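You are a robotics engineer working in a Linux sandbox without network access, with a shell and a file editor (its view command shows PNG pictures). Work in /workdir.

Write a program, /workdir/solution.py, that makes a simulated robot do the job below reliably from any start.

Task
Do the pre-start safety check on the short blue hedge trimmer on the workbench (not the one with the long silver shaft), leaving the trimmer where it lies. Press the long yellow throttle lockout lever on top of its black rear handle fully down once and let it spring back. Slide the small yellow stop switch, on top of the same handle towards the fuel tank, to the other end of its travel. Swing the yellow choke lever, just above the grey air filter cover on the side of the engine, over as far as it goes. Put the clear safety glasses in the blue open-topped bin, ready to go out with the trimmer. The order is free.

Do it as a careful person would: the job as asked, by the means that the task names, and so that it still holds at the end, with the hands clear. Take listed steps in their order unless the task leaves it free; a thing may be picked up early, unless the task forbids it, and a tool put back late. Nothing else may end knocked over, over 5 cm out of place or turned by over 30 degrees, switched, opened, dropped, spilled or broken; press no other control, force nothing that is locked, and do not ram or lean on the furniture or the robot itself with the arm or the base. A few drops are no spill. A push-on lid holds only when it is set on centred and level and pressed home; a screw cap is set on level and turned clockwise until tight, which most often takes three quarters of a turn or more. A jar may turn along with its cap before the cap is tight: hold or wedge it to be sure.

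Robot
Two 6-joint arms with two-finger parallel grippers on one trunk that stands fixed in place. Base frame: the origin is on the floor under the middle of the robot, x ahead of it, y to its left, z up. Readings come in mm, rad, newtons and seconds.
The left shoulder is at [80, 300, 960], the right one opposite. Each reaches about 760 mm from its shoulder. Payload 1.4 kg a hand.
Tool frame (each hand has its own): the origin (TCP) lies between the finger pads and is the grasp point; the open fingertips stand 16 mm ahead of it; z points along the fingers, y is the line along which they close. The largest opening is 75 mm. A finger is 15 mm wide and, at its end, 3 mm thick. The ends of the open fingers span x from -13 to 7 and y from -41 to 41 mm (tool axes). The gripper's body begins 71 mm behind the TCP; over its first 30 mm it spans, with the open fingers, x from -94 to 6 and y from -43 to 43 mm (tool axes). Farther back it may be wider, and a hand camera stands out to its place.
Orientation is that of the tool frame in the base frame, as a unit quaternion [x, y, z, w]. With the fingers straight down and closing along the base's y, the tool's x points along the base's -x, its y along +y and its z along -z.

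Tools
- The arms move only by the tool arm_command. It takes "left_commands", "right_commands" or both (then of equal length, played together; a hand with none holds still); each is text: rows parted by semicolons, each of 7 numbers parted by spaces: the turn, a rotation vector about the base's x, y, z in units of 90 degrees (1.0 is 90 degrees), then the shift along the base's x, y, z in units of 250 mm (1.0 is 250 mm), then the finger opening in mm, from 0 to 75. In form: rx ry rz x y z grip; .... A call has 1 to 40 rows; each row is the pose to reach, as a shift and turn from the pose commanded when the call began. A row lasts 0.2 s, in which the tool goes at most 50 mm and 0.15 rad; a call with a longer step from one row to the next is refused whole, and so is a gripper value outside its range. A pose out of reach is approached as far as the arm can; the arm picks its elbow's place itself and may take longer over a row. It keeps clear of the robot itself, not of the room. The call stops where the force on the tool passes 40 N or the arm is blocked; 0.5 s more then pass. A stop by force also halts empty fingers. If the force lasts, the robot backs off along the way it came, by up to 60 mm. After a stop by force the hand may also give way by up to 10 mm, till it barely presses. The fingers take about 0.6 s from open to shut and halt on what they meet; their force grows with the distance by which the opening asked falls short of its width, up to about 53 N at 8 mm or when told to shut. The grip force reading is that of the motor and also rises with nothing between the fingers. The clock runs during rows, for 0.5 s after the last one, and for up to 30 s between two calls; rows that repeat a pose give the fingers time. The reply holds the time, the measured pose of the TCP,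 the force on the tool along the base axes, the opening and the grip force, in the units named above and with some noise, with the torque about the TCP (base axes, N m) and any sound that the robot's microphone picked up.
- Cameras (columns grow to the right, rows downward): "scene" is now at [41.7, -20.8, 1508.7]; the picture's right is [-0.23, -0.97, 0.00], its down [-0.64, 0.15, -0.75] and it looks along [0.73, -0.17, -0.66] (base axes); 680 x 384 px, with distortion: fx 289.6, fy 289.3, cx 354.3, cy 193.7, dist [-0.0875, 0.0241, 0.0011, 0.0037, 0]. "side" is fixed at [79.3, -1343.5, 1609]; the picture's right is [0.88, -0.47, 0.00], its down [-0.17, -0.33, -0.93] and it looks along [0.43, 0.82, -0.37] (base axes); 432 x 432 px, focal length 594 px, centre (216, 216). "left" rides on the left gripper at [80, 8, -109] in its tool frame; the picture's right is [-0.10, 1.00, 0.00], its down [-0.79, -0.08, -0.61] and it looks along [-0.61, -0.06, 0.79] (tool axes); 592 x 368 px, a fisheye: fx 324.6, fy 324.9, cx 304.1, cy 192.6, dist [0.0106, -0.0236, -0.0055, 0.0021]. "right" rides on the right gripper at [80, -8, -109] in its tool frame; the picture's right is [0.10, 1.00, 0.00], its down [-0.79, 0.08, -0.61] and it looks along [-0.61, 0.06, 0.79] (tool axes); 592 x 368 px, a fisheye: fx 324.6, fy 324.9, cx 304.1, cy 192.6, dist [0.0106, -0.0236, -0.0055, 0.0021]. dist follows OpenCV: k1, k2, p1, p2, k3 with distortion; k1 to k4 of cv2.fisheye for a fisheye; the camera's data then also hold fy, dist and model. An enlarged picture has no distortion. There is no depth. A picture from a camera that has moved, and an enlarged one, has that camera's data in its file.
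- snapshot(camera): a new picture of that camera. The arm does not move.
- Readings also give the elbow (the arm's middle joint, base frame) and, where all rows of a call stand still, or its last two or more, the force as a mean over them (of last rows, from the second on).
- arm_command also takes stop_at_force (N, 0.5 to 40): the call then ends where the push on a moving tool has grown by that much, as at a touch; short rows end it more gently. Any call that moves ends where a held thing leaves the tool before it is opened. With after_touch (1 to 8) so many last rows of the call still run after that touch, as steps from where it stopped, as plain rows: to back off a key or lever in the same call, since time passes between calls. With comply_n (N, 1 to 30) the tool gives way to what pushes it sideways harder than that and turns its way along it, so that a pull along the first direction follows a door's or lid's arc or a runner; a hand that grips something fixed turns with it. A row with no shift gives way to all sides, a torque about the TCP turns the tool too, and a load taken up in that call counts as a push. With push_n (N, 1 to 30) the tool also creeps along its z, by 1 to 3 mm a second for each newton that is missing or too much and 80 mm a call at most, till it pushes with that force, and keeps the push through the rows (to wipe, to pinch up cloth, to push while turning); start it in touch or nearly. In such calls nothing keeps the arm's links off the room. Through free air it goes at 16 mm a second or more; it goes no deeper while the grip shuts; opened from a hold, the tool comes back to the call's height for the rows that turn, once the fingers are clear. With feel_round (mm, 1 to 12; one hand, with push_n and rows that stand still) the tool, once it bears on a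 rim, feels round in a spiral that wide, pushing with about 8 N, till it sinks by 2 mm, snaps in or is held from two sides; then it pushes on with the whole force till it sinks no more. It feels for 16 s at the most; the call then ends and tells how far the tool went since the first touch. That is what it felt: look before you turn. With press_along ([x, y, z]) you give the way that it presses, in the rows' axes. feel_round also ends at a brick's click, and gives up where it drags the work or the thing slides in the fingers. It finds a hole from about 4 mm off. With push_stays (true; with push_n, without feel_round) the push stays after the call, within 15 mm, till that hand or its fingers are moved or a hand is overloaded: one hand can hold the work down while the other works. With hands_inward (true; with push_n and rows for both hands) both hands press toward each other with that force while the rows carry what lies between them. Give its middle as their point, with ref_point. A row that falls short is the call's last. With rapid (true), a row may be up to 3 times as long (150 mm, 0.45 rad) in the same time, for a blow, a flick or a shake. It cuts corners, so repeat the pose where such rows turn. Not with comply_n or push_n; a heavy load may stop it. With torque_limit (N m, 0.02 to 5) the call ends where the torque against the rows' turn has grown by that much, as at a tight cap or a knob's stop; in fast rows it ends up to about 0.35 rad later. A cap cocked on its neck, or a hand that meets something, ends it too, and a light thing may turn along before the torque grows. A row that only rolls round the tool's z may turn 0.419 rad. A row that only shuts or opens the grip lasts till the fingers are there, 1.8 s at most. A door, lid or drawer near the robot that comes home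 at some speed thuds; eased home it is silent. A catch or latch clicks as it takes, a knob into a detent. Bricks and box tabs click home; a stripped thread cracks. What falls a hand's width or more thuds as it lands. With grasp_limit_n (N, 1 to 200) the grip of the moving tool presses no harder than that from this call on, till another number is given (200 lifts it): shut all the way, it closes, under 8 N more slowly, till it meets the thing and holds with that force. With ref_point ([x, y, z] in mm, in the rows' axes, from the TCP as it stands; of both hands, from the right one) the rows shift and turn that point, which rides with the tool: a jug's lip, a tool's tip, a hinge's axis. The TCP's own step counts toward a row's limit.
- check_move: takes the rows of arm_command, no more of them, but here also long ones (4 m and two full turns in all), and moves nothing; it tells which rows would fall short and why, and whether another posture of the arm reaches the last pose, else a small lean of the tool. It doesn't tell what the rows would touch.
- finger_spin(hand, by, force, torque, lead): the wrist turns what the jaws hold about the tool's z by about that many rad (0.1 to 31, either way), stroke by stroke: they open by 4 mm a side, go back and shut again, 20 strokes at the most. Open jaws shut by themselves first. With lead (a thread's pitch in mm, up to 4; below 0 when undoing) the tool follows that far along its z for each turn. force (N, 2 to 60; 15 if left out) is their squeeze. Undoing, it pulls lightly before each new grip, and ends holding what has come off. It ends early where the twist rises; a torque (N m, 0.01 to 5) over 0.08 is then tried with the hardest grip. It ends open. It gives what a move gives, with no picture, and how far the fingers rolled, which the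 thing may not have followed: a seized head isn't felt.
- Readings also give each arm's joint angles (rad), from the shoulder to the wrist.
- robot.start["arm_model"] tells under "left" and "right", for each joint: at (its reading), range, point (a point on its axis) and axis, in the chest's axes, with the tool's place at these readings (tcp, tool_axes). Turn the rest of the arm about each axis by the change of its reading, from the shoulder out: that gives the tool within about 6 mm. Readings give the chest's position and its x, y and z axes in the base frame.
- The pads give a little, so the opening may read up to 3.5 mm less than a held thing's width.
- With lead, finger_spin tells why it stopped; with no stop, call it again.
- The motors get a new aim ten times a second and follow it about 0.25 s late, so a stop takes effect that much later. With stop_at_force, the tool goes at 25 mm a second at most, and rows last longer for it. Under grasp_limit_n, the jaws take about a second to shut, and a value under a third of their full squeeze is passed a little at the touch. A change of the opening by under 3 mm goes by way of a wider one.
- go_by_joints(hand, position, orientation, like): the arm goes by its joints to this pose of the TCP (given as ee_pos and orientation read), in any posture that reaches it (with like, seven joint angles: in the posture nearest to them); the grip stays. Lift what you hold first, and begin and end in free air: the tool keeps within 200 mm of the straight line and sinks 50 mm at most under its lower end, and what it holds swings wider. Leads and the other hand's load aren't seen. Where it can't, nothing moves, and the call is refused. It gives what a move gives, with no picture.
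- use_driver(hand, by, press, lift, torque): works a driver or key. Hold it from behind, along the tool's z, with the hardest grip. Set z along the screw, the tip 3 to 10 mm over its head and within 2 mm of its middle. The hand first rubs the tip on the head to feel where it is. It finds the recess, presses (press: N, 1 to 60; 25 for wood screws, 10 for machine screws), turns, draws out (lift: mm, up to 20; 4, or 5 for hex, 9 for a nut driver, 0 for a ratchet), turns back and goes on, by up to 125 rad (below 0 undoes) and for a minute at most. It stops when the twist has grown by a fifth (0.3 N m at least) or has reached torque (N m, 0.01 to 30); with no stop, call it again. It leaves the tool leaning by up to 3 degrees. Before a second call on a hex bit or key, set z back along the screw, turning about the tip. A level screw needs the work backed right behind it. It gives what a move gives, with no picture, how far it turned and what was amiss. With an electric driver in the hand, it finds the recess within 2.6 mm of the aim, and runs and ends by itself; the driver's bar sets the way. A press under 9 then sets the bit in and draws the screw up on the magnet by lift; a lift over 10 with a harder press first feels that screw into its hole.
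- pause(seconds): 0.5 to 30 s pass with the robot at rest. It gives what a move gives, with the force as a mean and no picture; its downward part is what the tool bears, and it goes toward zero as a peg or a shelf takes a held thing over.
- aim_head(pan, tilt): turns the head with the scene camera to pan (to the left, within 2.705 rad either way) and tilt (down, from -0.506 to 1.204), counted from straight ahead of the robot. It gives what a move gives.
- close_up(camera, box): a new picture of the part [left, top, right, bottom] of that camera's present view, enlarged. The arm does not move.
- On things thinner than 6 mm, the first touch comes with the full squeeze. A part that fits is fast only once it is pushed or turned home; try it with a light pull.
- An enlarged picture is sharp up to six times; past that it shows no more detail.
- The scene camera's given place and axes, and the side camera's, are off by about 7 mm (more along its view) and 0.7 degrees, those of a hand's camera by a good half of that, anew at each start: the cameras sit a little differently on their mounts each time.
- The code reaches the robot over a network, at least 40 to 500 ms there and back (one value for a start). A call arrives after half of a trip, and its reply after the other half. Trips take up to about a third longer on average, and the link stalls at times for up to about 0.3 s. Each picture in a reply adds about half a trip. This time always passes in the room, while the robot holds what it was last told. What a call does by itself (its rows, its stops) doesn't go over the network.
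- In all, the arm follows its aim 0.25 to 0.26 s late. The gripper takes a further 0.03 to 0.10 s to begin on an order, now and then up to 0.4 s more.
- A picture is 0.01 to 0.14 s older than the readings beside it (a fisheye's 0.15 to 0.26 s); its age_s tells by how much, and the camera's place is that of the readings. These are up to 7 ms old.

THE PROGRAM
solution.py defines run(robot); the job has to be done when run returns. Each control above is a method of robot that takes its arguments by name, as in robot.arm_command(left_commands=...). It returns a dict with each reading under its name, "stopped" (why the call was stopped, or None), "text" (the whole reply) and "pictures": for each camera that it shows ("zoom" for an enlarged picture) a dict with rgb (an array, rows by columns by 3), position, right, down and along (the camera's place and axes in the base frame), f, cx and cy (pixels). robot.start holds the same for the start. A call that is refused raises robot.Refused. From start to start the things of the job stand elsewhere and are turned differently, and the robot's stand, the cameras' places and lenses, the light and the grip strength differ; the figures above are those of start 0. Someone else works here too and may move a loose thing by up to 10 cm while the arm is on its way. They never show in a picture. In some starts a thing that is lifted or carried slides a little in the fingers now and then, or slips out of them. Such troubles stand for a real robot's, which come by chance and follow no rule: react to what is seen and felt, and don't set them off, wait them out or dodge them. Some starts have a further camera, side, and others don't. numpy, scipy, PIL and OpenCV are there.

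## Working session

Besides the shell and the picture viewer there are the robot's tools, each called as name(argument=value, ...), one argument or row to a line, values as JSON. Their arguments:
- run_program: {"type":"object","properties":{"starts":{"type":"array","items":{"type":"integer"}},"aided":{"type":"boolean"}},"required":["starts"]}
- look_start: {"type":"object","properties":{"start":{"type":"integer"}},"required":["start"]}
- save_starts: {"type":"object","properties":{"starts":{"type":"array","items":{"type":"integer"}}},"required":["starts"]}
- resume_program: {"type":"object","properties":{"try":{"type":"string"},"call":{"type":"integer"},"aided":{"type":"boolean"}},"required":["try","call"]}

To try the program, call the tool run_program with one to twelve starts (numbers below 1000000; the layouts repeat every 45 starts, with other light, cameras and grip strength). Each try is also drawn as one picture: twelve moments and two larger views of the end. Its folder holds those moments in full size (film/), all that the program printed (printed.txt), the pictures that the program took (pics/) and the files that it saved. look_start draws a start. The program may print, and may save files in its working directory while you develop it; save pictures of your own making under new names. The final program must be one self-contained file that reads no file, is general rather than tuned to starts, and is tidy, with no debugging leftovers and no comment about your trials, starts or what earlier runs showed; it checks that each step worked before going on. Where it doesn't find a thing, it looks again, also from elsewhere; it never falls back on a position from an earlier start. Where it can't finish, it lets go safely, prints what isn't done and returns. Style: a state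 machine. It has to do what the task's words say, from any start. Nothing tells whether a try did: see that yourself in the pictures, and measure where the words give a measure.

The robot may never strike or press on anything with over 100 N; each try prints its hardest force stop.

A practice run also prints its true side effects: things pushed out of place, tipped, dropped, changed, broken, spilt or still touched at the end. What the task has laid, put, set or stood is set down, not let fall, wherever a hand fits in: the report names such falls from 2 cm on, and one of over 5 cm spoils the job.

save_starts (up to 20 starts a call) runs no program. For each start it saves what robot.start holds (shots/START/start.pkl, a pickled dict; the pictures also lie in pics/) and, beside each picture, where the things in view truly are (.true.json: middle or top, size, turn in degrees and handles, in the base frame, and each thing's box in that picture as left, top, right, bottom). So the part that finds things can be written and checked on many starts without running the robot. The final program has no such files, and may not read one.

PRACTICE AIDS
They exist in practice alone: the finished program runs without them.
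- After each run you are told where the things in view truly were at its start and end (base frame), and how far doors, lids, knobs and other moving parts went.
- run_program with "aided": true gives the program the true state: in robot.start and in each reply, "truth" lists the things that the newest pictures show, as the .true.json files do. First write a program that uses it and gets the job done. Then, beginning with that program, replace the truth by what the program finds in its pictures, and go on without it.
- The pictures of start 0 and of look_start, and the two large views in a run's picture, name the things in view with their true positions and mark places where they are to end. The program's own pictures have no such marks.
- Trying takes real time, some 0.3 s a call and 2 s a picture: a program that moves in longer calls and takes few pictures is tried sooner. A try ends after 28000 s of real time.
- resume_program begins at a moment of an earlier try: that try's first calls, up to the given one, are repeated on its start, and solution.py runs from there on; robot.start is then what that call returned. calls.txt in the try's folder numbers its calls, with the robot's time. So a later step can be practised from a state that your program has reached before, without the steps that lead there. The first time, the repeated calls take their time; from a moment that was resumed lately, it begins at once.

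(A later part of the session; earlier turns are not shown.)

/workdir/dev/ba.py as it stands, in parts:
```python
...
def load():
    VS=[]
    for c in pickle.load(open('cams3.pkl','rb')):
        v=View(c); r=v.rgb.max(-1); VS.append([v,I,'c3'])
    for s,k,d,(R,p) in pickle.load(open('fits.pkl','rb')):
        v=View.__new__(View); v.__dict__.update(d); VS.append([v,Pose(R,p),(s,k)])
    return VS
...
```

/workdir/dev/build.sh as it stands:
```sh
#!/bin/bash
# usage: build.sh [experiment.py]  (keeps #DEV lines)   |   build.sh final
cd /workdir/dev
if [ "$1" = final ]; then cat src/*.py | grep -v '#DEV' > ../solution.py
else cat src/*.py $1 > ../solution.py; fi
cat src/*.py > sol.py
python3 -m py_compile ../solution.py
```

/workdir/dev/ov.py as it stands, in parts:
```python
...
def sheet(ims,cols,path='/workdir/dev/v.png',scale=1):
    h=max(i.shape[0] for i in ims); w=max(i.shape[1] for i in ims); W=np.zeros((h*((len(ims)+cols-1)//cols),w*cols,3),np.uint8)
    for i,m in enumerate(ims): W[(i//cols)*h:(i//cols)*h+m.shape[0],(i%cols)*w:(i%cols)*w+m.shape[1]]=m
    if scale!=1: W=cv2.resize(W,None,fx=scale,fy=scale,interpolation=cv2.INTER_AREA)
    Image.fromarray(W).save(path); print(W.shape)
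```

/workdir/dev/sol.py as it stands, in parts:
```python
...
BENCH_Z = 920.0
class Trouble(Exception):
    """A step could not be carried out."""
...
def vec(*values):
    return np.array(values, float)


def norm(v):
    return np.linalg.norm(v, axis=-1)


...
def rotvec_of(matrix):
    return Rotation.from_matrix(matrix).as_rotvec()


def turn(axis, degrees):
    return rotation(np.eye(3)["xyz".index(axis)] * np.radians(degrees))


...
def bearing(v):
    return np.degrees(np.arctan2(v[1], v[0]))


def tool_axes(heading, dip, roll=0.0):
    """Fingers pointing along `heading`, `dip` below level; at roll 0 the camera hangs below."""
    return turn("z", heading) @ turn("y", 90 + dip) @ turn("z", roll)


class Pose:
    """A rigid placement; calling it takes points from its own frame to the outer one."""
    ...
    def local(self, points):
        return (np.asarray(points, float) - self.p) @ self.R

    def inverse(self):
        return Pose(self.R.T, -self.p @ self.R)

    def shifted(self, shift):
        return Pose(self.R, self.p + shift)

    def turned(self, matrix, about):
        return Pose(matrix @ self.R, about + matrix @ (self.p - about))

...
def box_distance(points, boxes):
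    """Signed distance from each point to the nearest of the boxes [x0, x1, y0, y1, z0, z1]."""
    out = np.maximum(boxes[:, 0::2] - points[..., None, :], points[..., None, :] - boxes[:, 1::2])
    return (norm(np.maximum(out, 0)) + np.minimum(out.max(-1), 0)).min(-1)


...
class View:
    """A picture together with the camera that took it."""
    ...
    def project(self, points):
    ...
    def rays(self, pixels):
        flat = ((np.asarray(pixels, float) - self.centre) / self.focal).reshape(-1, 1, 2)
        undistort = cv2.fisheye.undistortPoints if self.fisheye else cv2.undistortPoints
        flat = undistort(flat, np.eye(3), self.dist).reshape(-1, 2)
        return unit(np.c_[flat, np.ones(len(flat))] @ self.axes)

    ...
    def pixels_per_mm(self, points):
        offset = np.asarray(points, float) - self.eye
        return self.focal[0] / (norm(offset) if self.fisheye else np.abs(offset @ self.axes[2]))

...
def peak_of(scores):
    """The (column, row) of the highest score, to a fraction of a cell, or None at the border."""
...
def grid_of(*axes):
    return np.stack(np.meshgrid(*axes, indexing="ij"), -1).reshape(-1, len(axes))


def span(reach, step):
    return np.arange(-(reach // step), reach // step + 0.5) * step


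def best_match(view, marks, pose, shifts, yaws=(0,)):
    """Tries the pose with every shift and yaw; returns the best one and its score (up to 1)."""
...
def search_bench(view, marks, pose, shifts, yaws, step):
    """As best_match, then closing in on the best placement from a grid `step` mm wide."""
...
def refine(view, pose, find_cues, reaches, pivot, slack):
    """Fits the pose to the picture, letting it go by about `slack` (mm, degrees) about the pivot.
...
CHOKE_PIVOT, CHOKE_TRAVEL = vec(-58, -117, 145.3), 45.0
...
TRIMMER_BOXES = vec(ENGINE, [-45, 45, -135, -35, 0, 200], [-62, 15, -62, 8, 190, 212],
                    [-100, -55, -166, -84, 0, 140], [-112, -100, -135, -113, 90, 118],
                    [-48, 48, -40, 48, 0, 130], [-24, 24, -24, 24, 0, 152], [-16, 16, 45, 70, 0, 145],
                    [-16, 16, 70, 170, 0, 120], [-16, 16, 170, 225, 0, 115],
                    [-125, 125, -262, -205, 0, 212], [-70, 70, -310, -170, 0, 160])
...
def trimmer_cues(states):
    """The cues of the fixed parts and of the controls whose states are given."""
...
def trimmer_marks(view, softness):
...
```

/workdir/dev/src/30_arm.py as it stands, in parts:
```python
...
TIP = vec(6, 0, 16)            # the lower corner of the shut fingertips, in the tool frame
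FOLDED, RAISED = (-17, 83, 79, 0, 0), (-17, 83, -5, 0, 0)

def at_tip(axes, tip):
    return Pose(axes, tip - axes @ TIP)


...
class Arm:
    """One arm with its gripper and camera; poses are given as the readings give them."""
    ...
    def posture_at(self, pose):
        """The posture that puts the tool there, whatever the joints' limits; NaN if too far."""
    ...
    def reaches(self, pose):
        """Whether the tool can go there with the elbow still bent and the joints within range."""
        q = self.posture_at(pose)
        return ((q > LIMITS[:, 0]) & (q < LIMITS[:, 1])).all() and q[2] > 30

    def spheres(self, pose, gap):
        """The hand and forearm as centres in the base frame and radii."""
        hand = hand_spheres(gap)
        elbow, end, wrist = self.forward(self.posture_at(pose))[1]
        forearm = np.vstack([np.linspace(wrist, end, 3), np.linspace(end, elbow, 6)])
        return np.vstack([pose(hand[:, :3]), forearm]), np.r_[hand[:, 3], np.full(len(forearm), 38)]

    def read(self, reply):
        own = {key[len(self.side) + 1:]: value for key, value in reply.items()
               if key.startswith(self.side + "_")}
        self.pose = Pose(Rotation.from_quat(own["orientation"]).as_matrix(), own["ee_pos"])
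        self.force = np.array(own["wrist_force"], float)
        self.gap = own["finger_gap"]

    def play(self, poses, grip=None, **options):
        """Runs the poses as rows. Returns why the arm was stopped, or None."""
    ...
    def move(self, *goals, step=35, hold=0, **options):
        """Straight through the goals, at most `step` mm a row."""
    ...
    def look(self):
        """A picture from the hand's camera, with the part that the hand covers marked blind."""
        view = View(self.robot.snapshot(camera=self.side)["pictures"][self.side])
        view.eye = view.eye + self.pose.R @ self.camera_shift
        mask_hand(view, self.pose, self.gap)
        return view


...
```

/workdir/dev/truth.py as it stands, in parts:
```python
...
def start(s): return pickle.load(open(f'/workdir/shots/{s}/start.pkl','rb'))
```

run_program(
  starts=[15,12,31,36],
  aided=true,
)

```text
start 15: the program ran to its end; ended at 20 s after 14 calls; force stops 0; side effects: trimmer lockout was not taken as far as it goes; trimmer choke was not taken as far as it goes; picture: runs/012_start15/film.png
truly, at the start (base frame, mm): short hedge trimmer throttle lockout lever middle [679.0, -438.0, 1046.0], turned to -0.0 degrees (shut 0.0, open 9.0); short hedge trimmer stop switch middle [637.0, -480.0, 1065.0], slid to -0.0 (shut 0.0, open 11.0); short hedge trimmer choke lever middle [444.0, -586.0, 1065.0], turned to 0.0 degrees (shut 0.0, open 45.0); safety glasses middle [300.0, -580.0, 941.0], turned 23.0 degrees; parts bin middle [167.0, -877.0, 982.0], turned 112.0 degrees; safety glasses left temple middle [284.0, -553.0, 947.0], turned to -0.0 degrees (shut 0.0, open 88.0); safety glasses right temple middle [295.0, -556.0, 947.0], turned to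 -0.0 degrees (shut 0.0, open 88.0); short hedge trimmer filter cover knob middle [418.0, -552.0, 1023.0], turned to 0.0 degrees (shut 0.0, open 90.0); short hedge trimmer air filter cover middle [429.0, -563.0, 1024.0], turned to 0.0 degrees (shut 0.0, open 100.0); short hedge trimmer primer bulb middle [488.0, -547.0, 995.0], slid to -0.0 (shut 0.0, open 6.0); short hedge trimmer middle [550.0, -570.0, 1024.0], turned -135.0 degrees; short hedge trimmer starter handle middle [524.0, -531.0, 1123.0], slid to -0.0 (shut 0.0, open 450.0); short hedge trimmer spark plug boot middle [414.0, -654.0, 1036.0], turned to -0.0 degrees (shut 0.0, open 38.0); short hedge trimmer throttle trigger middle [652.0, -465.0, 1012.0], turned to -0.0 degrees (shut 0.0, open 22.0); short hedge trimmer fuel cap middle [580.0, -537.0, 1062.0], turned -135.0 degrees
truly, at the end (base frame, mm): short hedge trimmer throttle lockout lever middle [679.0, -438.0, 1046.0], turned to -0.0 degrees (shut 0.0, open 9.0); short hedge trimmer choke lever middle [444.0, -586.0, 1065.0], turned to 0.0 degrees (shut 0.0, open 45.0); safety glasses middle [300.0, -580.0, 941.0], turned 23.0 degrees; parts bin middle [167.0, -877.0, 982.0], turned 112.0 degrees; safety glasses left temple middle [284.0, -553.0, 947.0], turned to -0.0 degrees (shut 0.0, open 88.0); safety glasses right temple middle [295.0, -556.0, 947.0], turned to -0.0 degrees (shut 0.0, open 88.0)
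truly, parts that move: short hedge trimmer throttle lockout lever turns from 0 (shut) to 9 (open) degrees: -0 at the start, -0 to -0 on the way, -0 at the end; short hedge trimmer stop switch slides from 0 (shut) to 11 (open) mm: -0 at the start, -0 to -0 on the way, -0 at the end; short hedge trimmer choke lever turns from 0 (shut) to 45 (open) degrees: 0 at the start, 0 to 0 on the way, 0 at the end; safety glasses left temple turns from 0 (shut) to 88 (open) degrees: -0 at the start, -0 to -0 on the way, -0 at the end; safety glasses right temple turns from 0 (shut) to 88 (open) degrees: -0 at the start, -0 to -0 on the way, -0 at the end; short hedge trimmer filter cover knob turns from 0 (shut) to 90 (open) degrees: 0 at the start, 0 to 0 on the way, 0 at the end; short hedge trimmer air filter cover turns from 0 (shut) to 100 (open) degrees: 0 at the start, 0 to 0 on the way, 0 at the end; short hedge trimmer primer bulb slides from 0 (shut) to 6 (open) mm: -0 at the start, -0 to -0 on the way, -0 at the end

start 12: the program ran to its end; ended at 22 s after 14 calls; force stops 0; side effects: trimmer lockout was not taken as far as it goes; trimmer choke was not taken as far as it goes; picture: runs/012_start12/film.png
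truly, at the start (base frame, mm): short hedge trimmer throttle lockout lever middle [640.0, 139.0, 1046.0], turned to -0.0 degrees (shut 0.0, open 9.0); short hedge trimmer stop switch middle [640.0, 80.0, 1065.0], slid to -0.0 (shut 0.0, open 11.0); short hedge trimmer choke lever middle [578.0, -132.0, 1065.0], turned to 0.0 degrees (shut 0.0, open 45.0); safety glasses middle [502.0, -357.0, 941.0], turned 174.0 degrees; parts bin middle [548.0, -526.0, 982.0], turned 180.0 degrees; safety glasses right temple middle [495.0, -380.0, 947.0], turned to -0.0 degrees (shut 0.0, open 88.0); safety glasses left temple middle [503.0, -388.0, 947.0], turned to -0.0 degrees (shut 0.0, open 88.0); short hedge trimmer filter cover knob middle [536.0, -126.0, 1023.0], turned to 0.0 degrees (shut 0.0, open 90.0); short hedge trimmer air filter cover middle [551.0, -126.0, 1024.0], turned to 0.0 degrees (shut 0.0, open 100.0); short hedge trimmer spark plug boot middle [605.0, -201.0, 1036.0], turned to -0.0 degrees (shut 0.0, open 38.0); short hedge trimmer primer bulb middle [582.0, -73.0, 995.0], slid to -0.0 (shut 0.0, open 6.0); short hedge trimmer throttle trigger middle [640.0, 101.0, 1012.0], turned to -0.0 degrees (shut 0.0, open 22.0); short hedge trimmer middle [642.0, -45.0, 1024.0], turned -90.0 degrees
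truly, at the end (base frame, mm): short hedge trimmer throttle lockout lever middle [640.0, 139.0, 1046.0], turned to -0.0 degrees (shut 0.0, open 9.0); short hedge trimmer stop switch middle [640.0, 80.0, 1065.0], slid to -0.0 (shut 0.0, open 11.0); short hedge trimmer choke lever middle [578.0, -132.0, 1065.0], turned to 0.0 degrees (shut 0.0, open 45.0); safety glasses middle [502.0, -357.0, 941.0], turned 174.0 degrees; parts bin middle [548.0, -526.0, 982.0], turned 180.0 degrees
truly, parts that move: short hedge trimmer throttle lockout lever turns from 0 (shut) to 9 (open) degrees: -0 at the start, -0 to -0 on the way, -0 at the end; short hedge trimmer stop switch slides from 0 (shut) to 11 (open) mm: -0 at the start, -0 to -0 on the way, -0 at the end; short hedge trimmer choke lever turns from 0 (shut) to 45 (open) degrees: 0 at the start, 0 to 0 on the way, 0 at the end; safety glasses right temple turns from 0 (shut) to 88 (open) degrees: -0 at the start, -0 to -0 on the way, -0 at the end; safety glasses left temple turns from 0 (shut) to 88 (open) degrees: -0 at the start, -0 to -0 on the way, -0 at the end; short hedge trimmer filter cover knob turns from 0 (shut) to 90 (open) degrees: 0 at the start, 0 to 0 on the way, 0 at the end; short hedge trimmer air filter cover turns from 0 (shut) to 100 (open) degrees: 0 at the start, 0 to 0 on the way, 0 at the end; short hedge trimmer spark plug boot turns from 0 (shut) to 38 (open) degrees: -0 at the start, -0 to -0 on the way, -0 at the end

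start 31: the program ran to its end; ended at 21 s after 14 calls; force stops 0; side effects: trimmer lockout was not taken as far as it goes; trimmer choke was not taken as far as it goes; picture: runs/012_start31/film.png
truly, at the start (base frame, mm): short hedge trimmer throttle lockout lever middle [740.0, 143.0, 1046.0], turned to -0.0 degrees (shut 0.0, open 9.0); short hedge trimmer stop switch middle [740.0, 84.0, 1065.0], slid to -0.0 (shut 0.0, open 11.0); short hedge trimmer choke lever middle [678.0, -128.0, 1065.0], turned to 0.0 degrees (shut 0.0, open 45.0); safety glasses middle [557.0, -389.0, 941.0], turned -103.0 degrees; parts bin middle [734.0, -474.0, 982.0], turned -173.0 degrees; safety glasses right temple middle [579.0, -399.0, 947.0], turned to -0.0 degrees (shut 0.0, open 88.0); safety glasses left temple middle [588.0, -392.0, 947.0], turned to -0.0 degrees (shut 0.0, open 88.0); short hedge trimmer filter cover knob middle [636.0, -122.0, 1023.0], turned to 0.0 degrees (shut 0.0, open 90.0); short hedge trimmer air filter cover middle [651.0, -122.0, 1024.0], turned to 0.0 degrees (shut 0.0, open 100.0); short hedge trimmer spark plug boot middle [705.0, -197.0, 1036.0], turned to -0.0 degrees (shut 0.0, open 38.0); short hedge trimmer primer bulb middle [682.0, -69.0, 995.0], slid to -0.0 (shut 0.0, open 6.0); short hedge trimmer throttle trigger middle [740.0, 105.0, 1012.0], turned to -0.0 degrees (shut 0.0, open 22.0); short hedge trimmer middle [742.0, -41.0, 1024.0], turned -90.0 degrees
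truly, at the end (base frame, mm): short hedge trimmer throttle lockout lever middle [740.0, 143.0, 1046.0], turned to -0.0 degrees (shut 0.0, open 9.0); short hedge trimmer choke lever middle [678.0, -128.0, 1065.0], turned to 0.0 degrees (shut 0.0, open 45.0); safety glasses middle [557.0, -389.0, 941.0], turned -103.0 degrees; parts bin middle [734.0, -474.0, 982.0], turned -173.0 degrees
truly, parts that move: short hedge trimmer throttle lockout lever turns from 0 (shut) to 9 (open) degrees: -0 at the start, -0 to -0 on the way, -0 at the end; short hedge trimmer stop switch slides from 0 (shut) to 11 (open) mm: -0 at the start, -0 to -0 on the way, -0 at the end; short hedge trimmer choke lever turns from 0 (shut) to 45 (open) degrees: 0 at the start, 0 to 0 on the way, 0 at the end; safety glasses right temple turns from 0 (shut) to 88 (open) degrees: -0 at the start, -0 to -0 on the way, -0 at the end; safety glasses left temple turns from 0 (shut) to 88 (open) degrees: -0 at the start, -0 to -0 on the way, -0 at the end; short hedge trimmer filter cover knob turns from 0 (shut) to 90 (open) degrees: 0 at the start, 0 to 0 on the way, 0 at the end; short hedge trimmer air filter cover turns from 0 (shut) to 100 (open) degrees: 0 at the start, 0 to 0 on the way, 0 at the end; short hedge trimmer spark plug boot turns from 0 (shut) to 38 (open) degrees: -0 at the start, -0 to -0 on the way, -0 at the end

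start 36: the program ran to its end; ended at 21 s after 14 calls; force stops 0; side effects: trimmer lockout was not taken as far as it goes; trimmer choke was not taken as far as it goes; picture: runs/012_start36/film.png
truly, at the start (base frame, mm): short hedge trimmer throttle lockout lever middle [740.0, 338.0, 1046.0], turned to -0.0 degrees (shut 0.0, open 9.0); short hedge trimmer stop switch middle [740.0, 279.0, 1065.0], slid to -0.0 (shut 0.0, open 11.0); short hedge trimmer choke lever middle [678.0, 67.0, 1065.0], turned to 0.0 degrees (shut 0.0, open 45.0); safety glasses middle [549.0, 10.0, 941.0], turned 103.0 degrees; parts bin middle [751.0, -378.0, 982.0], turned -146.0 degrees; safety glasses right temple middle [525.0, 9.0, 947.0], turned to -0.0 degrees (shut 0.0, open 88.0); safety glasses left temple middle [520.0, -1.0, 947.0], turned to 0.0 degrees (shut 0.0, open 88.0); short hedge trimmer primer bulb middle [682.0, 126.0, 995.0], slid to -0.0 (shut 0.0, open 6.0); short hedge trimmer filter cover knob middle [636.0, 73.0, 1023.0], turned to 0.0 degrees (shut 0.0, open 90.0); short hedge trimmer throttle trigger middle [740.0, 300.0, 1012.0], turned to -0.0 degrees (shut 0.0, open 22.0); short hedge trimmer air filter cover middle [651.0, 73.0, 1024.0], turned to 0.0 degrees (shut 0.0, open 100.0); short hedge trimmer fuel cap middle [740.0, 198.0, 1062.0], turned -90.0 degrees; short hedge trimmer starter handle middle [695.0, 163.0, 1123.0], slid to -0.0 (shut 0.0, open 450.0); short hedge trimmer middle [742.0, 154.0, 1024.0], turned -90.0 degrees
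truly, at the end (base frame, mm): short hedge trimmer throttle lockout lever middle [740.0, 338.0, 1046.0], turned to -0.0 degrees (shut 0.0, open 9.0); short hedge trimmer stop switch middle [740.0, 279.0, 1065.0], slid to -0.0 (shut 0.0, open 11.0); short hedge trimmer choke lever middle [678.0, 67.0, 1065.0], turned to 0.0 degrees (shut 0.0, open 45.0); safety glasses middle [549.0, 10.0, 941.0], turned 103.0 degrees; parts bin middle [751.0, -378.0, 982.0], turned -146.0 degrees
truly, parts that move: short hedge trimmer throttle lockout lever turns from 0 (shut) to 9 (open) degrees: -0 at the start, -0 to -0 on the way, -0 at the end; short hedge trimmer stop switch slides from 0 (shut) to 11 (open) mm: -0 at the start, -0 to -0 on the way, -0 at the end; short hedge trimmer choke lever turns from 0 (shut) to 45 (open) degrees: 0 at the start, 0 to 0 on the way, 0 at the end; safety glasses right temple turns from 0 (shut) to 88 (open) degrees: -0 at the start, -0 to -0 on the way, -0 at the end; safety glasses left temple turns from 0 (shut) to 88 (open) degrees: 0 at the start, 0 to 0 on the way, 0 at the end; short hedge trimmer primer bulb slides from 0 (shut) to 6 (open) mm: -0 at the start, -0 to -0 on the way, -0 at the end; short hedge trimmer filter cover knob turns from 0 (shut) to 90 (open) degrees: 0 at the start, 0 to 0 on the way, 0 at the end; short hedge trimmer throttle trigger turns from 0 (shut) to 22 (open) degrees: -0 at the start, -0 to -0 on the way, -0 at the end
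```

```bash
cd /workdir/dev && python3 - <<'E'
from ov import *
import pickle
ims=[]
for s in (15,12,31,36):
    S=pickle.load(open(f'../runs/012_start{s}/S.pkl','rb'))
    for d in S:
        im=np.asarray(d['pic']['rgb']).astype('uint8')
        if d['kind']=='calz' and d['side']=='left': ims.append(cv2.resize(im[::-1,::-1],(385,385)))
        if d['kind'] in('area','glasses'): ims.append(im)
W=np.vstack([np.hstack(ims[3*i:3*i+3]) if len({m.shape[0] for m in ims[3*i:3*i+3]})==1 else np.hstack([m[:380] for m in ims[3*i:3*i+3]]) for i in range(4)])
sheet([W],1,scale=.9)
E
```

```text
(1386, 1570, 3)
```

View /workdir/dev/v.png

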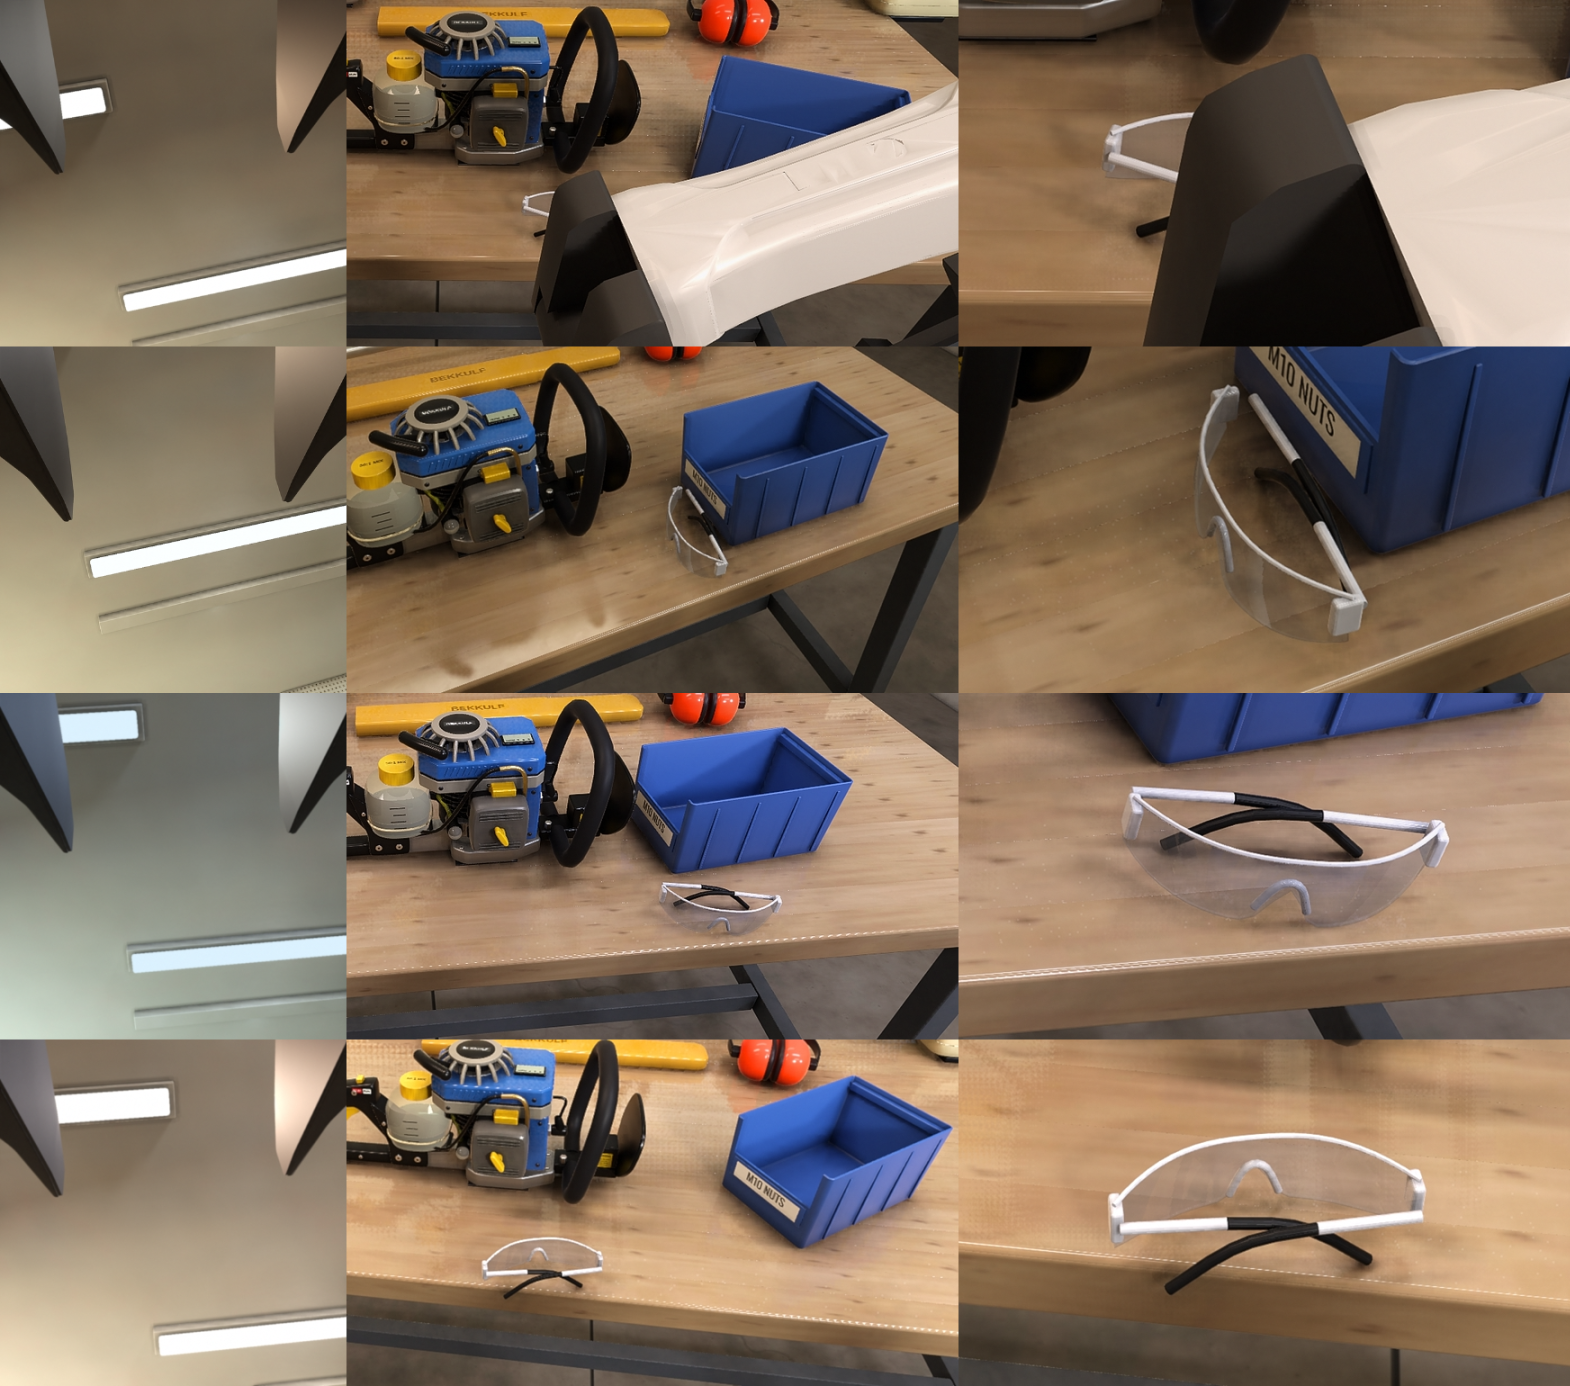

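```bash
cd /workdir/dev && cat >> src/30_arm.py <<'E'


def camera_shift(view, tool, gap):
    """How far the hand's camera sits off its given place, judged by the two open fingertips."""
    shade, rows, sides = np.log(view.rgb[..., 1] + 10), [], []
    size = int(9 * view.pixels_per_mm(tool.p))
    for side in (-1, 1):
        underside = (vec([6, 0, 16], [6, 2, 16], [7, 10, -20], [7, 0, -20]) + [0, gap / 2, 0]) * [1, side, 1]
        corners = view.project(tool(underside))
        apex = corners[:2].mean(0)
        pattern = np.full((2 * size + 1, 2 * size + 1), 255, np.uint8)
        cv2.fillConvexPoly(pattern, (16 * (corners - apex + size)).astype(np.int32), 0, cv2.LINE_AA, 4)
        around = span(2.2 * size, 1)
        patch = cv2.getRectSubPix(shade, (len(around), len(around)), apex.tolist())
        scores = cv2.matchTemplate(patch, pattern.astype(np.float32), cv2.TM_CCOEFF_NORMED)
        peak = peak_of(scores)
        if peak is None or scores.max() < 0.6:
            return None
        ray = view.rays(apex + peak - (len(scores) - 1) / 2)[0] @ tool.R
        self_check.append((apex + peak - (len(scores) - 1) / 2, corners-apex, scores.max()))  #DEV
        rows.append(np.eye(3) - np.outer(ray, ray))
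        sides.append(rows[-1] @ (underside[:2].mean(0) - tool.local(view.eye)))
    return np.linalg.lstsq(np.vstack(rows), np.concatenate(sides), rcond=None)[0]
self_check = []  #DEV
E
./build.sh; python3 - <<'E'
from ov import *
import pickle,sol
ims=[]
for r in ['012_start%d'%s for s in (15,12,31,36)]+['011_start%d'%s for s in (2,5,40,18)]:
    for d in pickle.load(open(f'../runs/{r}/S.pkl','rb')):
        if d['kind']=='calz':
            v=View(d['pic']); sol.self_check.clear(); s=camera_shift(v,Pose(*d['tool']),d['gap']); print(r,d['side'],d['gap'],None if s is None else s.round(1),[round(float(c[2]),2) for c in sol.self_check])
            for p,c,_ in sol.self_check:
                im=cv2.resize(cv2.getRectSubPix(v.rgb.astype(np.uint8),(81,81),p.tolist()),None,fx=2,fy=2)
                cv2.polylines(im,[((c+40.25)*2).round().astype(np.int32)],True,(255,0,0),1); ims.append(im)
sheet(ims,8)
E
```

```text
012_start15 left 75.0 [-6.3  0.6  7.9] [0.95, 0.95]
012_start15 right 74.8 [ 3.4  2.  -0.5] [0.94, 0.87]
012_start12 left 75.0 [-3.8  2.3  0.1] [0.77, 0.92]
012_start12 right 74.8 [0.2 0.4 2.1] [0.93, 0.87]
012_start31 left 74.9 [-1.3  2.5  5.9] [0.97, 0.92]
012_start31 right 75.2 [-3.4 -1.9  0.2] [0.96, 0.92]
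012_start36 left 74.9 [-2.1  0.5 10.6] [0.94, 0.95]
012_start36 right 75.1 [ 2.7  1.6 -2.3] [0.96, 0.9]
011_start2 left 74.8 [-1.3  3.1 -1.8] [0.76, 0.86]
011_start5 left 74.8 [-0.6 -3.5 -0.6] [0.77, 0.86]
011_start40 left 75.0 [-3.8  1.  -2.8] [0.76, 0.84]
011_start18 left 74.9 [ 6.3  0.6 -1.7] [0.66, 0.77]
(486, 1296, 3)
```

View /workdir/dev/v.png

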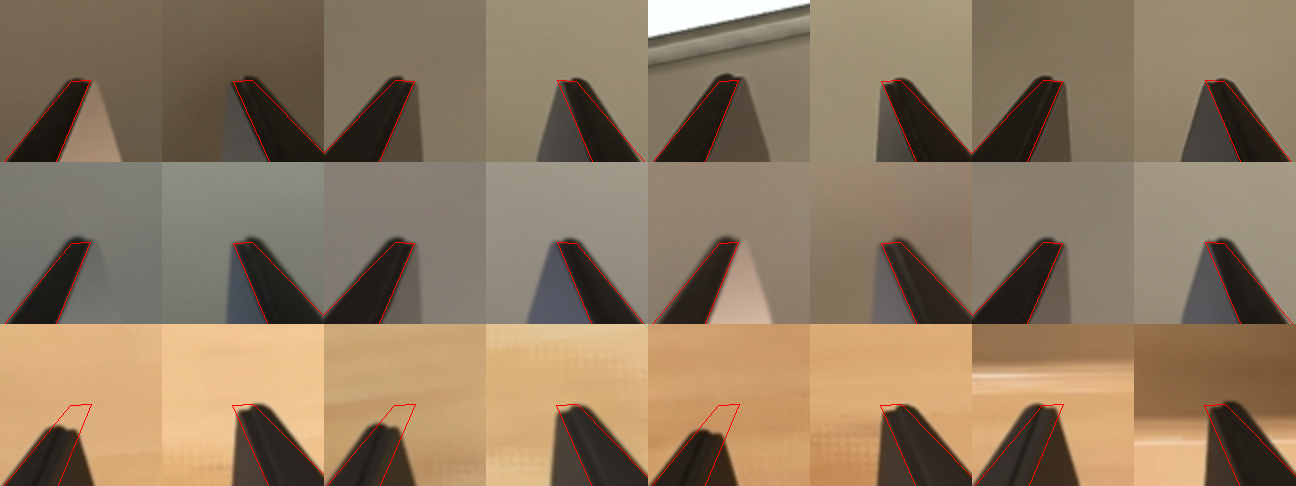

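```bash
cd /workdir/dev && cat > src/40_job.py <<'E'


# ---------------------------------------------------------------- the job

def viewpoint(target, heading, rise, distance):
    """The tool's pose whose camera has the target just clear of the fingertips, seen from `rise` degrees."""
    axes = tool_axes(heading, rise + 20)
    eye = target - distance * tool_axes(heading, rise)[:, 2]
    return Pose(axes, eye - axes @ HAND_CAMERA)


class Job:
    def __init__(self, robot):
        self.robot = robot
        self.arms = {side: Arm(robot, side) for side in ("left", "right")}
        self.obstacles = {}    # name: (pose, boxes)
        self.states = {"lever": 0.0, "switch": 0.0, "choke": 0.0}
        self.trimmer = None    # as the head sees it
        self.near = None       # as the working hand sees it

    # ---- moving about

    def clearance(self, arm, pose, gap=75):
        centres, radii = arm.spheres(pose, gap)
        return min((box_distance(place.local(centres), boxes) - radii).min()
                   for place, boxes in self.obstacles.values())

    def travel(self, arm, posture, grip=None):
        """To the posture, by the most direct of a few ways that keeps well clear of things."""
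        swing = arm.posture_at(arm.pose)[0]
        ways = [[posture], [(posture[0], *FOLDED), posture], [(swing, *FOLDED), (posture[0], *FOLDED), posture]]
        path = max((arm.path(*way) for way in ways),
                   key=lambda poses: min(60, *(self.clearance(arm, pose) for pose in poses)))
        if arm.play(path, grip):
            raise Trouble(f"the {arm.side} arm was stopped on its way")

    def calibrate(self, arm):
        """Holds the open hand up against the ceiling to find where its camera sits."""
        for swing in (0, 25, -25):
            self.travel(arm, (self.trimmer.yaw + swing, *RAISED), 75)
            picture = self.robot.close_up(camera=arm.side, box=[174, 20, 434, 280])["pictures"]["zoom"]
            shift = camera_shift(View(picture), arm.pose, arm.gap)
            if shift is not None and norm(shift) < 20:
                arm.camera_shift = shift
                print("shift", arm.side, shift.round(1))  #DEV
                return
        raise Trouble(f"the {arm.side} camera does not show the fingertips")

    # ---- following the trimmer with a hand's camera

    def track(self, arm, target, reach=0, moving=None):
        """Fits the trimmer to a new picture, searching up to `reach` mm from where it was."""
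        view = arm.look()
        cues = trimmer_cues({name: state for name, state in self.states.items() if name != moving})
        pivot = self.near(target)
        guesses = [self.near]
        if reach:
            marks = trimmer_marks(view, 3 * view.pixels_per_mm(pivot))
            for depth in span(reach, 15):
                shifts = grid_of(span(reach, 4), span(reach, 4), [depth]) @ view.axes
                guesses.append(best_match(view, marks, self.near, shifts)[0])
        fits = [refine(view, guess, cues, (8, 5, 3, 2) if reach else (5, 3, 2), pivot,
                       (15, 4) if reach else (3, 1)) for guess in guesses]
        pose, agreeing = max(fits, key=lambda fit: fit[1][:, 6].sum())
        found = cues(view, pose, 4)[:, 6].sum()
        self.log(arm, view, pose, agreeing, found)  #DEV
        if agreeing[:, 6].sum() < max(20, 0.55 * found):
            raise Trouble("the trimmer was not recognised from the hand")
        self.near = pose
        self.obstacles["trimmer"] = pose, TRIMMER_BOXES
        return view

    def tip(self, arm):
        return self.near.local(arm.pose(TIP))

    def bring(self, arm, goal, tolerance, grip=None, step=15):
        """Brings the hand to a pose in the trimmer's frame, correcting by sight."""
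        for _ in range(5):
            arm.move(self.near @ goal, step=step, grip=grip)
            for _ in range(2):
                if (np.abs(self.tip(arm) - goal(TIP)) > 0.7 * tolerance).any():
                    arm.move(self.near @ goal, step=step)
            view = self.track(arm, goal(TIP))
            if (np.abs(self.tip(arm) - goal(TIP)) < tolerance).all():
                return view
        raise Trouble("the hand could not be lined up")

    def size_up(self, arm, target, grip):
        """Looks at this point of the trimmer from a safe distance."""
        point = self.near(target)
        for rise, distance in itertools.product((20, 10, 30), (330, 380, 290, 450)):
            pose = viewpoint(point, bearing(point - arm.base), rise, distance)
            if arm.reaches(pose) and self.clearance(arm, pose) > 60:
                self.travel(arm, arm.posture_at(pose), grip)
                return self.track(arm, target, 45)
        raise Trouble("there is no place to look at the trimmer from")

    def log(self, arm, view, pose, agreeing, found):  #DEV
        import pickle  #DEV
        d = self.near.inverse() @ pose; tip = pose.local(arm.pose(TIP)); R = pose.R.T @ arm.pose.R  #DEV
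        print(f"   look {len(LOG)}: w={agreeing[:, 6].sum():.0f}/{found:.0f} screws={(agreeing[:, 6] > 1).sum() // 2} jump={(d(tip) - tip).round(1)} rot={np.degrees(rotvec_of(d.R)).round(1)} tip={tip.round(1)} h={bearing(R[:, 2]):.0f} dip={-np.degrees(np.arcsin(R[2, 2])):.0f} gap={arm.gap} F={arm.force.round(0)}", TRUE(self.robot))  #DEV
        LOG.append(dict(view={k: (v.astype(np.uint8) if k == 'rgb' else v) for k, v in view.__dict__.items() if 'edges' not in k}, pose=(pose.R, pose.p), prior=(self.near.R, self.near.p), tool=(arm.pose.R, arm.pose.p), gap=arm.gap, states=dict(self.states), truth=TRUE(self.robot)))  #DEV
        pickle.dump(LOG, open("log.pkl", "wb"))  #DEV
LOG = []  #DEV
LAST = {}  #DEV
def TRUE(robot):  #DEV
    return {t["name"].split()[-2]: t.get("at") for t in LAST.get("truth", []) if t["name"].split()[-2] in ("lockout", "stop", "choke")}  #DEV
E
python3 - <<'E'
p='/workdir/dev/src/30_arm.py'; s=open(p).read()
s=s.replace('FOLDED, RAISED =','HAND_CAMERA = vec(80, 0, -109)\nFOLDED, RAISED =')
s=s.replace('''        view = View(self.robot.snapshot(camera=self.side)["pictures"][self.side])
''','''        reply = self.robot.snapshot(camera=self.side)
        LAST["truth"] = reply.get("truth", [])  #DEV
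        self.read(reply)
        view = View(reply["pictures"][self.side])
''')
open(p,'w').write(s)
E
python3 - <<'E'
import json
for t in json.load(open('/workdir/shots/0/pics/000_scene.true.json'))['things']:
    if 'choke' in t['name'] or 'switch' in t['name'] or 'glasses' in t['name'] or 'bin' in t['name']: print(t)
E
tail -5 ../runs/012_start36/calls.txt | cut -c1-300; python3 -c "
import pickle
S=pickle.load(open('/workdir/runs/012_start36/S.pkl','rb')); print(S[0]['pic'].keys())"; grep -l ee_pos ../runs/*/printed.txt | head -3
```

```text
{'name': 'short hedge trimmer stop switch', 'centre': [690.0, 135.0, 1065.0], 'handles': [[690.0, 130.0, 1064.0]], 'moves': 'slides', 'axis': [0.0, -0.99, 0.15], 'now': -0.0, 'shut_open': [0.0, 11.0]}
{'name': 'short hedge trimmer choke lever', 'centre': [628.0, -77.0, 1065.0], 'handles': [[622.0, -88.0, 1068.0]], 'moves': 'turns', 'axis': [0.0, 0.0, -1.0], 'pivot': [632.0, -63.0, 1059.0], 'now': 0.0, 'shut_open': [0.0, 45.0], 'box': [320, 171, 334, 180]}
{'name': 'safety glasses', 'centre': [502.0, -185.0, 941.0], 'size': [144.0, 41.0, 43.0], 'yaw': 76.0, 'tilt': 0, 'foot_top_z': [920.0, 963.0], 'box': [351, 226, 410, 243]}
{'name': 'parts bin', 'centre': [656.0, -563.0, 982.0], 'size': [150.0, 235.0, 125.0], 'yaw': -96.0, 'tilt': 0, 'foot_top_z': [920.0, 1045.0], 'handles': [[542.0, -552.0, 985.0]], 'box': [446, 132, 536, 211]}
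{'name': 'safety glasses left temple', 'centre': [471.0, -181.0, 947.0], 'handles': [[471.0, -177.0, 952.0]], 'moves': 'turns', 'axis': [0.0, 0.0, 1.0], 'pivot': [458.0, -244.0, 954.0], 'now': -0.0, 'shut_open': [0.0, 88.0], 'box': [360, 242, 409, 253]}
{'name': 'safety glasses right temple', 'centre': [480.0, -175.0, 947.0], 'handles': [[478.0, -179.0, 952.0]], 'moves': 'turns', 'axis': [0.0, 0.0, -1.0], 'pivot': [498.0, -113.0, 954.0], 'now': 0.0, 'shut_open': [0.0, 88.0], 'box': [352, 240, 399, 252]}
10 20.3 s arm_command
11 20.5 s snapshot
12 20.7 s close_up
13 20.9 s close_up
14 21.2 s close_up
dict_keys(['position', 'right', 'down', 'along', 'f', 'cx', 'cy', 'fy', 'dist', 'model', 'age_s', 'rgb'])
../runs/006_start17/printed.txt
```

```bash
cd /workdir/dev && sed -i 's/t.get("at")/t.get("now")/' src/40_job.py && python3 - <<'E'
p='/workdir/dev/src/30_arm.py'; s=open(p).read()
s=s.replace('''        self.read(reply)
        view = View(reply''','''        if "left_ee_pos" in reply: self.read(reply)
        elif not LOG: print("snapshot keys", list(reply))
        view = View(reply''')
open(p,'w').write(s)
E
cat > e7.py <<'E'


def setup(robot):
    J=Job(robot); v=View(robot.start['pictures']['scene'])
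    P,sc=search_bench(v,trimmer_marks(v,2),Pose(np.eye(3),[0,0,BENCH_Z]),grid_of(np.arange(350,950,12),np.arange(-750,750,12),[0]),span(60,10),12)
    J.trimmer=J.near=P; J.obstacles={'trimmer':(P,TRIMMER_BOXES),'bench':(P,vec([-245,700,-1200,900,-40,0]))}
    a=J.arms['left']; a.move(Pose(a.pose.R,np.r_[a.pose.p[:2]-[15,0],1010])); a.play(a.path((a.posture_at(a.pose)[0],*FOLDED)))
    J.calibrate(a); return J,a
def run(robot):
    J,a=setup(robot)
    J.size_up(a,vec(0,80,110),0)
    R=tool_axes(0,20); tol=vec(2,2,2)
    J.travel(a,a.posture_at(J.near@at_tip(R,vec(-50,145,170)))); J.track(a,vec(0,120,130),15)
    J.bring(a,at_tip(R,vec(2,145,141)),tol)
    print('press')
    for i in range(8):
        a.move(a.pose.shifted(J.near.R@[0,-.4,-3])); J.track(a,vec(0,145,130),moving='lever')
    print('up'); a.move(a.pose.shifted(J.near.R@[0,0,40]),step=10); J.track(a,vec(0,145,130))
    J.bring(a,at_tip(R,vec(2,95,150)),tol)
    J.bring(a,at_tip(R,vec(3,94,142.5)),vec(2,2,1.2))
    print('slide')
    for i in range(9):
        a.move(a.pose.shifted(J.near.R@[0,-3,.45])); J.track(a,vec(0,80,145),moving='switch')
    J.states['switch']=1
    a.move(a.pose.shifted(J.near.R@[0,15,0]),a.pose.shifted(J.near.R@[-60,15,25]),step=10); J.track(a,vec(0,80,145))
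    J.size_up(a,vec(-60,-100,120),40)
    R=tool_axes(-5,20)
    J.travel(a,a.posture_at(J.near@at_tip(R,vec(-120,-126,170)))); J.track(a,vec(-65,-130,145),15)
    J.bring(a,at_tip(R,vec(-84,-129,146)),vec(3,1.5,2))
    J.bring(a,at_tip(R,vec(-64,-130.5,143.5)),vec(1.5,1.5,1.5),step=6)
    print('pinch'); a.move(a.pose,grip=0,hold=3,grasp_limit_n=15); J.track(a,vec(-65,-130,145),moving='choke')
    for i in range(7):
        a.move(a.pose.turned(turn('z',-8),J.near(CHOKE_PIVOT)),step=8); J.track(a,vec(-65,-130,145),moving='choke')
    a.move(a.pose,grip=37,hold=2); J.track(a,vec(-65,-130,145),moving='choke')
    a.move(a.pose.shifted(a.pose.R@[0,0,-50]),step=10); J.track(a,vec(-65,-130,145),moving='choke')
E
./build.sh e7.py
```

```text
(no output)
```

run_program(
  starts=[2],
  aided=true,
)

```text
start 2: the program crashed; ended at 76 s after 69 calls; force stops 0; side effects: trimmer lockout was not taken as far as it goes; trimmer choke was not taken as far as it goes; picture: runs/013_start2/film.png
truly, at the start (base frame, mm): short hedge trimmer throttle lockout lever middle [690.0, 310.0, 1046.0], turned to -0.0 degrees (shut 0.0, open 9.0); short hedge trimmer stop switch middle [690.0, 251.0, 1065.0], slid to -0.0 (shut 0.0, open 11.0); short hedge trimmer choke lever middle [628.0, 39.0, 1065.0], turned to 0.0 degrees (shut 0.0, open 45.0); safety glasses middle [541.0, -123.0, 941.0], turned 93.0 degrees; parts bin middle [599.0, -405.0, 982.0], turned -40.0 degrees; safety glasses left temple middle [510.0, -130.0, 947.0], turned to -0.0 degrees (shut 0.0, open 88.0); safety glasses right temple middle [517.0, -120.0, 947.0], turned to -0.0 degrees (shut 0.0, open 88.0); short hedge trimmer throttle trigger middle [690.0, 272.0, 1012.0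], turned to -0.0 degrees (shut 0.0, open 22.0); short hedge trimmer primer bulb middle [632.0, 98.0, 995.0], slid to -0.0 (shut 0.0, open 6.0); short hedge trimmer filter cover knob middle [586.0, 45.0, 1023.0], turned to 0.0 degrees (shut 0.0, open 90.0); short hedge trimmer air filter cover middle [601.0, 45.0, 1024.0], turned to 0.0 degrees (shut 0.0, open 100.0); short hedge trimmer fuel cap middle [690.0, 170.0, 1062.0], turned -90.0 degrees; short hedge trimmer starter handle middle [645.0, 135.0, 1123.0], slid to -0.0 (shut 0.0, open 450.0); short hedge trimmer spark plug boot middle [655.0, -30.0, 1036.0], turned to -0.0 degrees (shut 0.0, open 38.0); short hedge trimmer middle [692.0, 126.0, 1024.0], turned -90.0 degrees
truly, at the end (base frame, mm): short hedge trimmer throttle lockout lever middle [690.0, 310.0, 1046.0], turned to -0.0 degrees (shut 0.0, open 9.0); short hedge trimmer stop switch middle [690.0, 250.0, 1065.0], slid to 0.2 (shut 0.0, open 11.0); short hedge trimmer choke lever middle [628.0, 39.0, 1065.0], turned to 0.0 degrees (shut 0.0, open 45.0); safety glasses middle [541.0, -123.0, 941.0], turned 93.0 degrees; parts bin middle [599.0, -405.0, 982.0], turned -40.0 degrees; short hedge trimmer filter cover knob middle [586.0, 45.0, 1023.0], turned to 0.0 degrees (shut 0.0, open 90.0); short hedge trimmer air filter cover middle [601.0, 45.0, 1024.0], turned to -0.0 degrees (shut 0.0, open 100.0); short hedge trimmer spark plug boot middle [655.0, -30.0, 1036.0], turned to -0.0 degrees (shut 0.0, open 38.0); short hedge trimmer primer bulb middle [632.0, 98.0, 995.0], slid to -0.0 (shut 0.0, open 6.0); short hedge trimmer middle [692.0, 126.0, 1024.0], turned -90.0 degrees; short hedge trimmer starter handle middle [645.0, 135.0, 1123.0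], slid to -0.0 (shut 0.0, open 450.0); short hedge trimmer fuel cap middle [690.0, 170.0, 1062.0], turned -90.0 degrees; safety glasses left temple middle [510.0, -130.0, 947.0], turned to -0.0 degrees (shut 0.0, open 88.0); safety glasses right temple middle [517.0, -120.0, 947.0], turned to -0.0 degrees (shut 0.0, open 88.0); short hedge trimmer throttle trigger middle [690.0, 272.0, 1012.0], turned to -0.0 degrees (shut 0.0, open 22.0)
truly, parts that move: short hedge trimmer throttle lockout lever turns from 0 (shut) to 9 (open) degrees: -0 at the start, -0 to -0 on the way, -0 at the end; short hedge trimmer stop switch slides from 0 (shut) to 11 (open) mm: -0 at the start, -0 to 0.4 on the way, 0.2 at the end; short hedge trimmer choke lever turns from 0 (shut) to 45 (open) degrees: 0 at the start, 0 to 0 on the way, 0 at the end; safety glasses left temple turns from 0 (shut) to 88 (open) degrees: -0 at the start, -0 to -0 on the way, -0 at the end; safety glasses right temple turns from 0 (shut) to 88 (open) degrees: -0 at the start, -0 to -0 on the way, -0 at the end; short hedge trimmer throttle trigger turns from 0 (shut) to 22 (open) degrees: -0 at the start, -0 to -0 on the way, -0 at the end; short hedge trimmer primer bulb slides from 0 (shut) to 6 (open) mm: -0 at the start, -0 to -0 on the way, -0 at the end; short hedge trimmer filter cover knob turns from 0 (shut) to 90 (open) degrees: 0 at the start, 0 to 0 on the way, 0 at the end
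=0 dip=19 gap=0.0 F=[ 0.  1. -0.] {'lockout': -0.0, 'stop': 0.1, 'choke': -0.0}
   look 19: w=40/42 screws=2 jump=[-0.  -0.5  0.2] rot=[-0.   0.1 -0.1] tip=[  2.5  88.  143.7] h=1 dip=19 gap=0.0 F=[-5.  2. -4.] {'lockout': -0.0, 'stop': 0.1, 'choke': 0.0}
   look 20: w=41/42 screws=2 jump=[ 0.  -0.5 -0.5] rot=[-0.1 -0.  -0. ] tip=[  2.2  88.2 144.3] h=1 dip=19 gap=0.0 F=[-3.  1. -3.] {'lockout': -0.0, 'stop': 0.1, 'choke': 0.0}
   look 21: w=41/44 screws=2 jump=[0.1 0.1 0.2] rot=[-0.  0. -0.] tip=[  1.6  87.8 144.2] h=2 dip=19 gap=0.0 F=[-6.  2. -4.] {'lockout': -0.0, 'stop': 0.2, 'choke': 0.0}
   look 22: w=41/44 screws=2 jump=[ 0.1 -0.4 -0.1] rot=[-0. -0. -0.] tip=[  1.4  88.  144.8] h=2 dip=19 gap=0.0 F=[-6.  3. -4.] {'lockout': -0.0, 'stop': 0.2, 'choke': 0.0}
   look 23: w=42/46 screws=2 jump=[-0.2 -0.3 -0. ] rot=[-0.   0.  -0.1] tip=[  1.3  87.9 144.9] h=3 dip=19 gap=0.0 F=[-2.  3. -0.] {'lockout': -0.0, 'stop': 0.4, 'choke': 0.0}
   look 24: w=42/46 screws=2 jump=[ 0.2 -0.   0.1] rot=[-0.   0.1  0. ] tip=[  0.8  87.6 145. ] h=3 dip=19 gap=0.0 F=[-2.  3. -2.] {'lockout': -0.0, 'stop': 0.4, 'choke': 0.0}
   look 25: w=50/52 screws=3 jump=[-0.4 -0.2 -0.8] rot=[ 0.1 -0.4  0.2] tip=[-53.6  86.  171.8] h=0 dip=19 gap=0.0 F=[ 6. -1.  2.] {'lockout': -0.0, 'stop': 0.3, 'choke': 0.0}
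   look 26: w=104/118 screws=9 jump=[ 2.9 -4.3  3.2] rot=[-0.8  0.6  0. ] tip=[-227.7  -36.8  205.8] h=-22 dip=40 gap=40.1 F=[-5.  2. -5.] {'lockout': -0.0, 'stop': 0.3, 'choke': 0.0}
   look 27: w=48/70 screws=3 jump=[-0.5  1.5 -0.4] rot=[ 0.1 -2.4 -0.1] tip=[-116.5 -126.9  179.1] h=-5 dip=21 gap=40.1 F=[0. 0. 3.] {'lockout': -0.0, 'stop': 0.3, 'choke': 0.0}
   look 28: w=18/39 screws=2 jump=[-1.   3.2  1.1] rot=[-1.4  0.  -1.1] tip=[ -82.3 -132.6  144.8] h=-3 dip=20 gap=40.1 F=[-5.  2. -3.] {'lockout': -0.0, 'stop': 0.2, 'choke': 0.0}
Traceback (most recent call last):
  File "solution.py", line 729, in run
    J.bring(a,at_tip(R,vec(-84,-129,146)),vec(3,1.5,2))
    ~~~~~~~^^^^^^^^^^^^^^^^^^^^^^^^^^^^^^^^^^^^^^^^^^^^
  File "solution.py", line 676, in bring
    view = self.track(arm, goal(TIP))
  File "solution.py", line 661, in track
    raise Trouble("the trimmer was not recognised from the hand")
<run_path>.Trouble: the trimmer was not recognised from the hand
```

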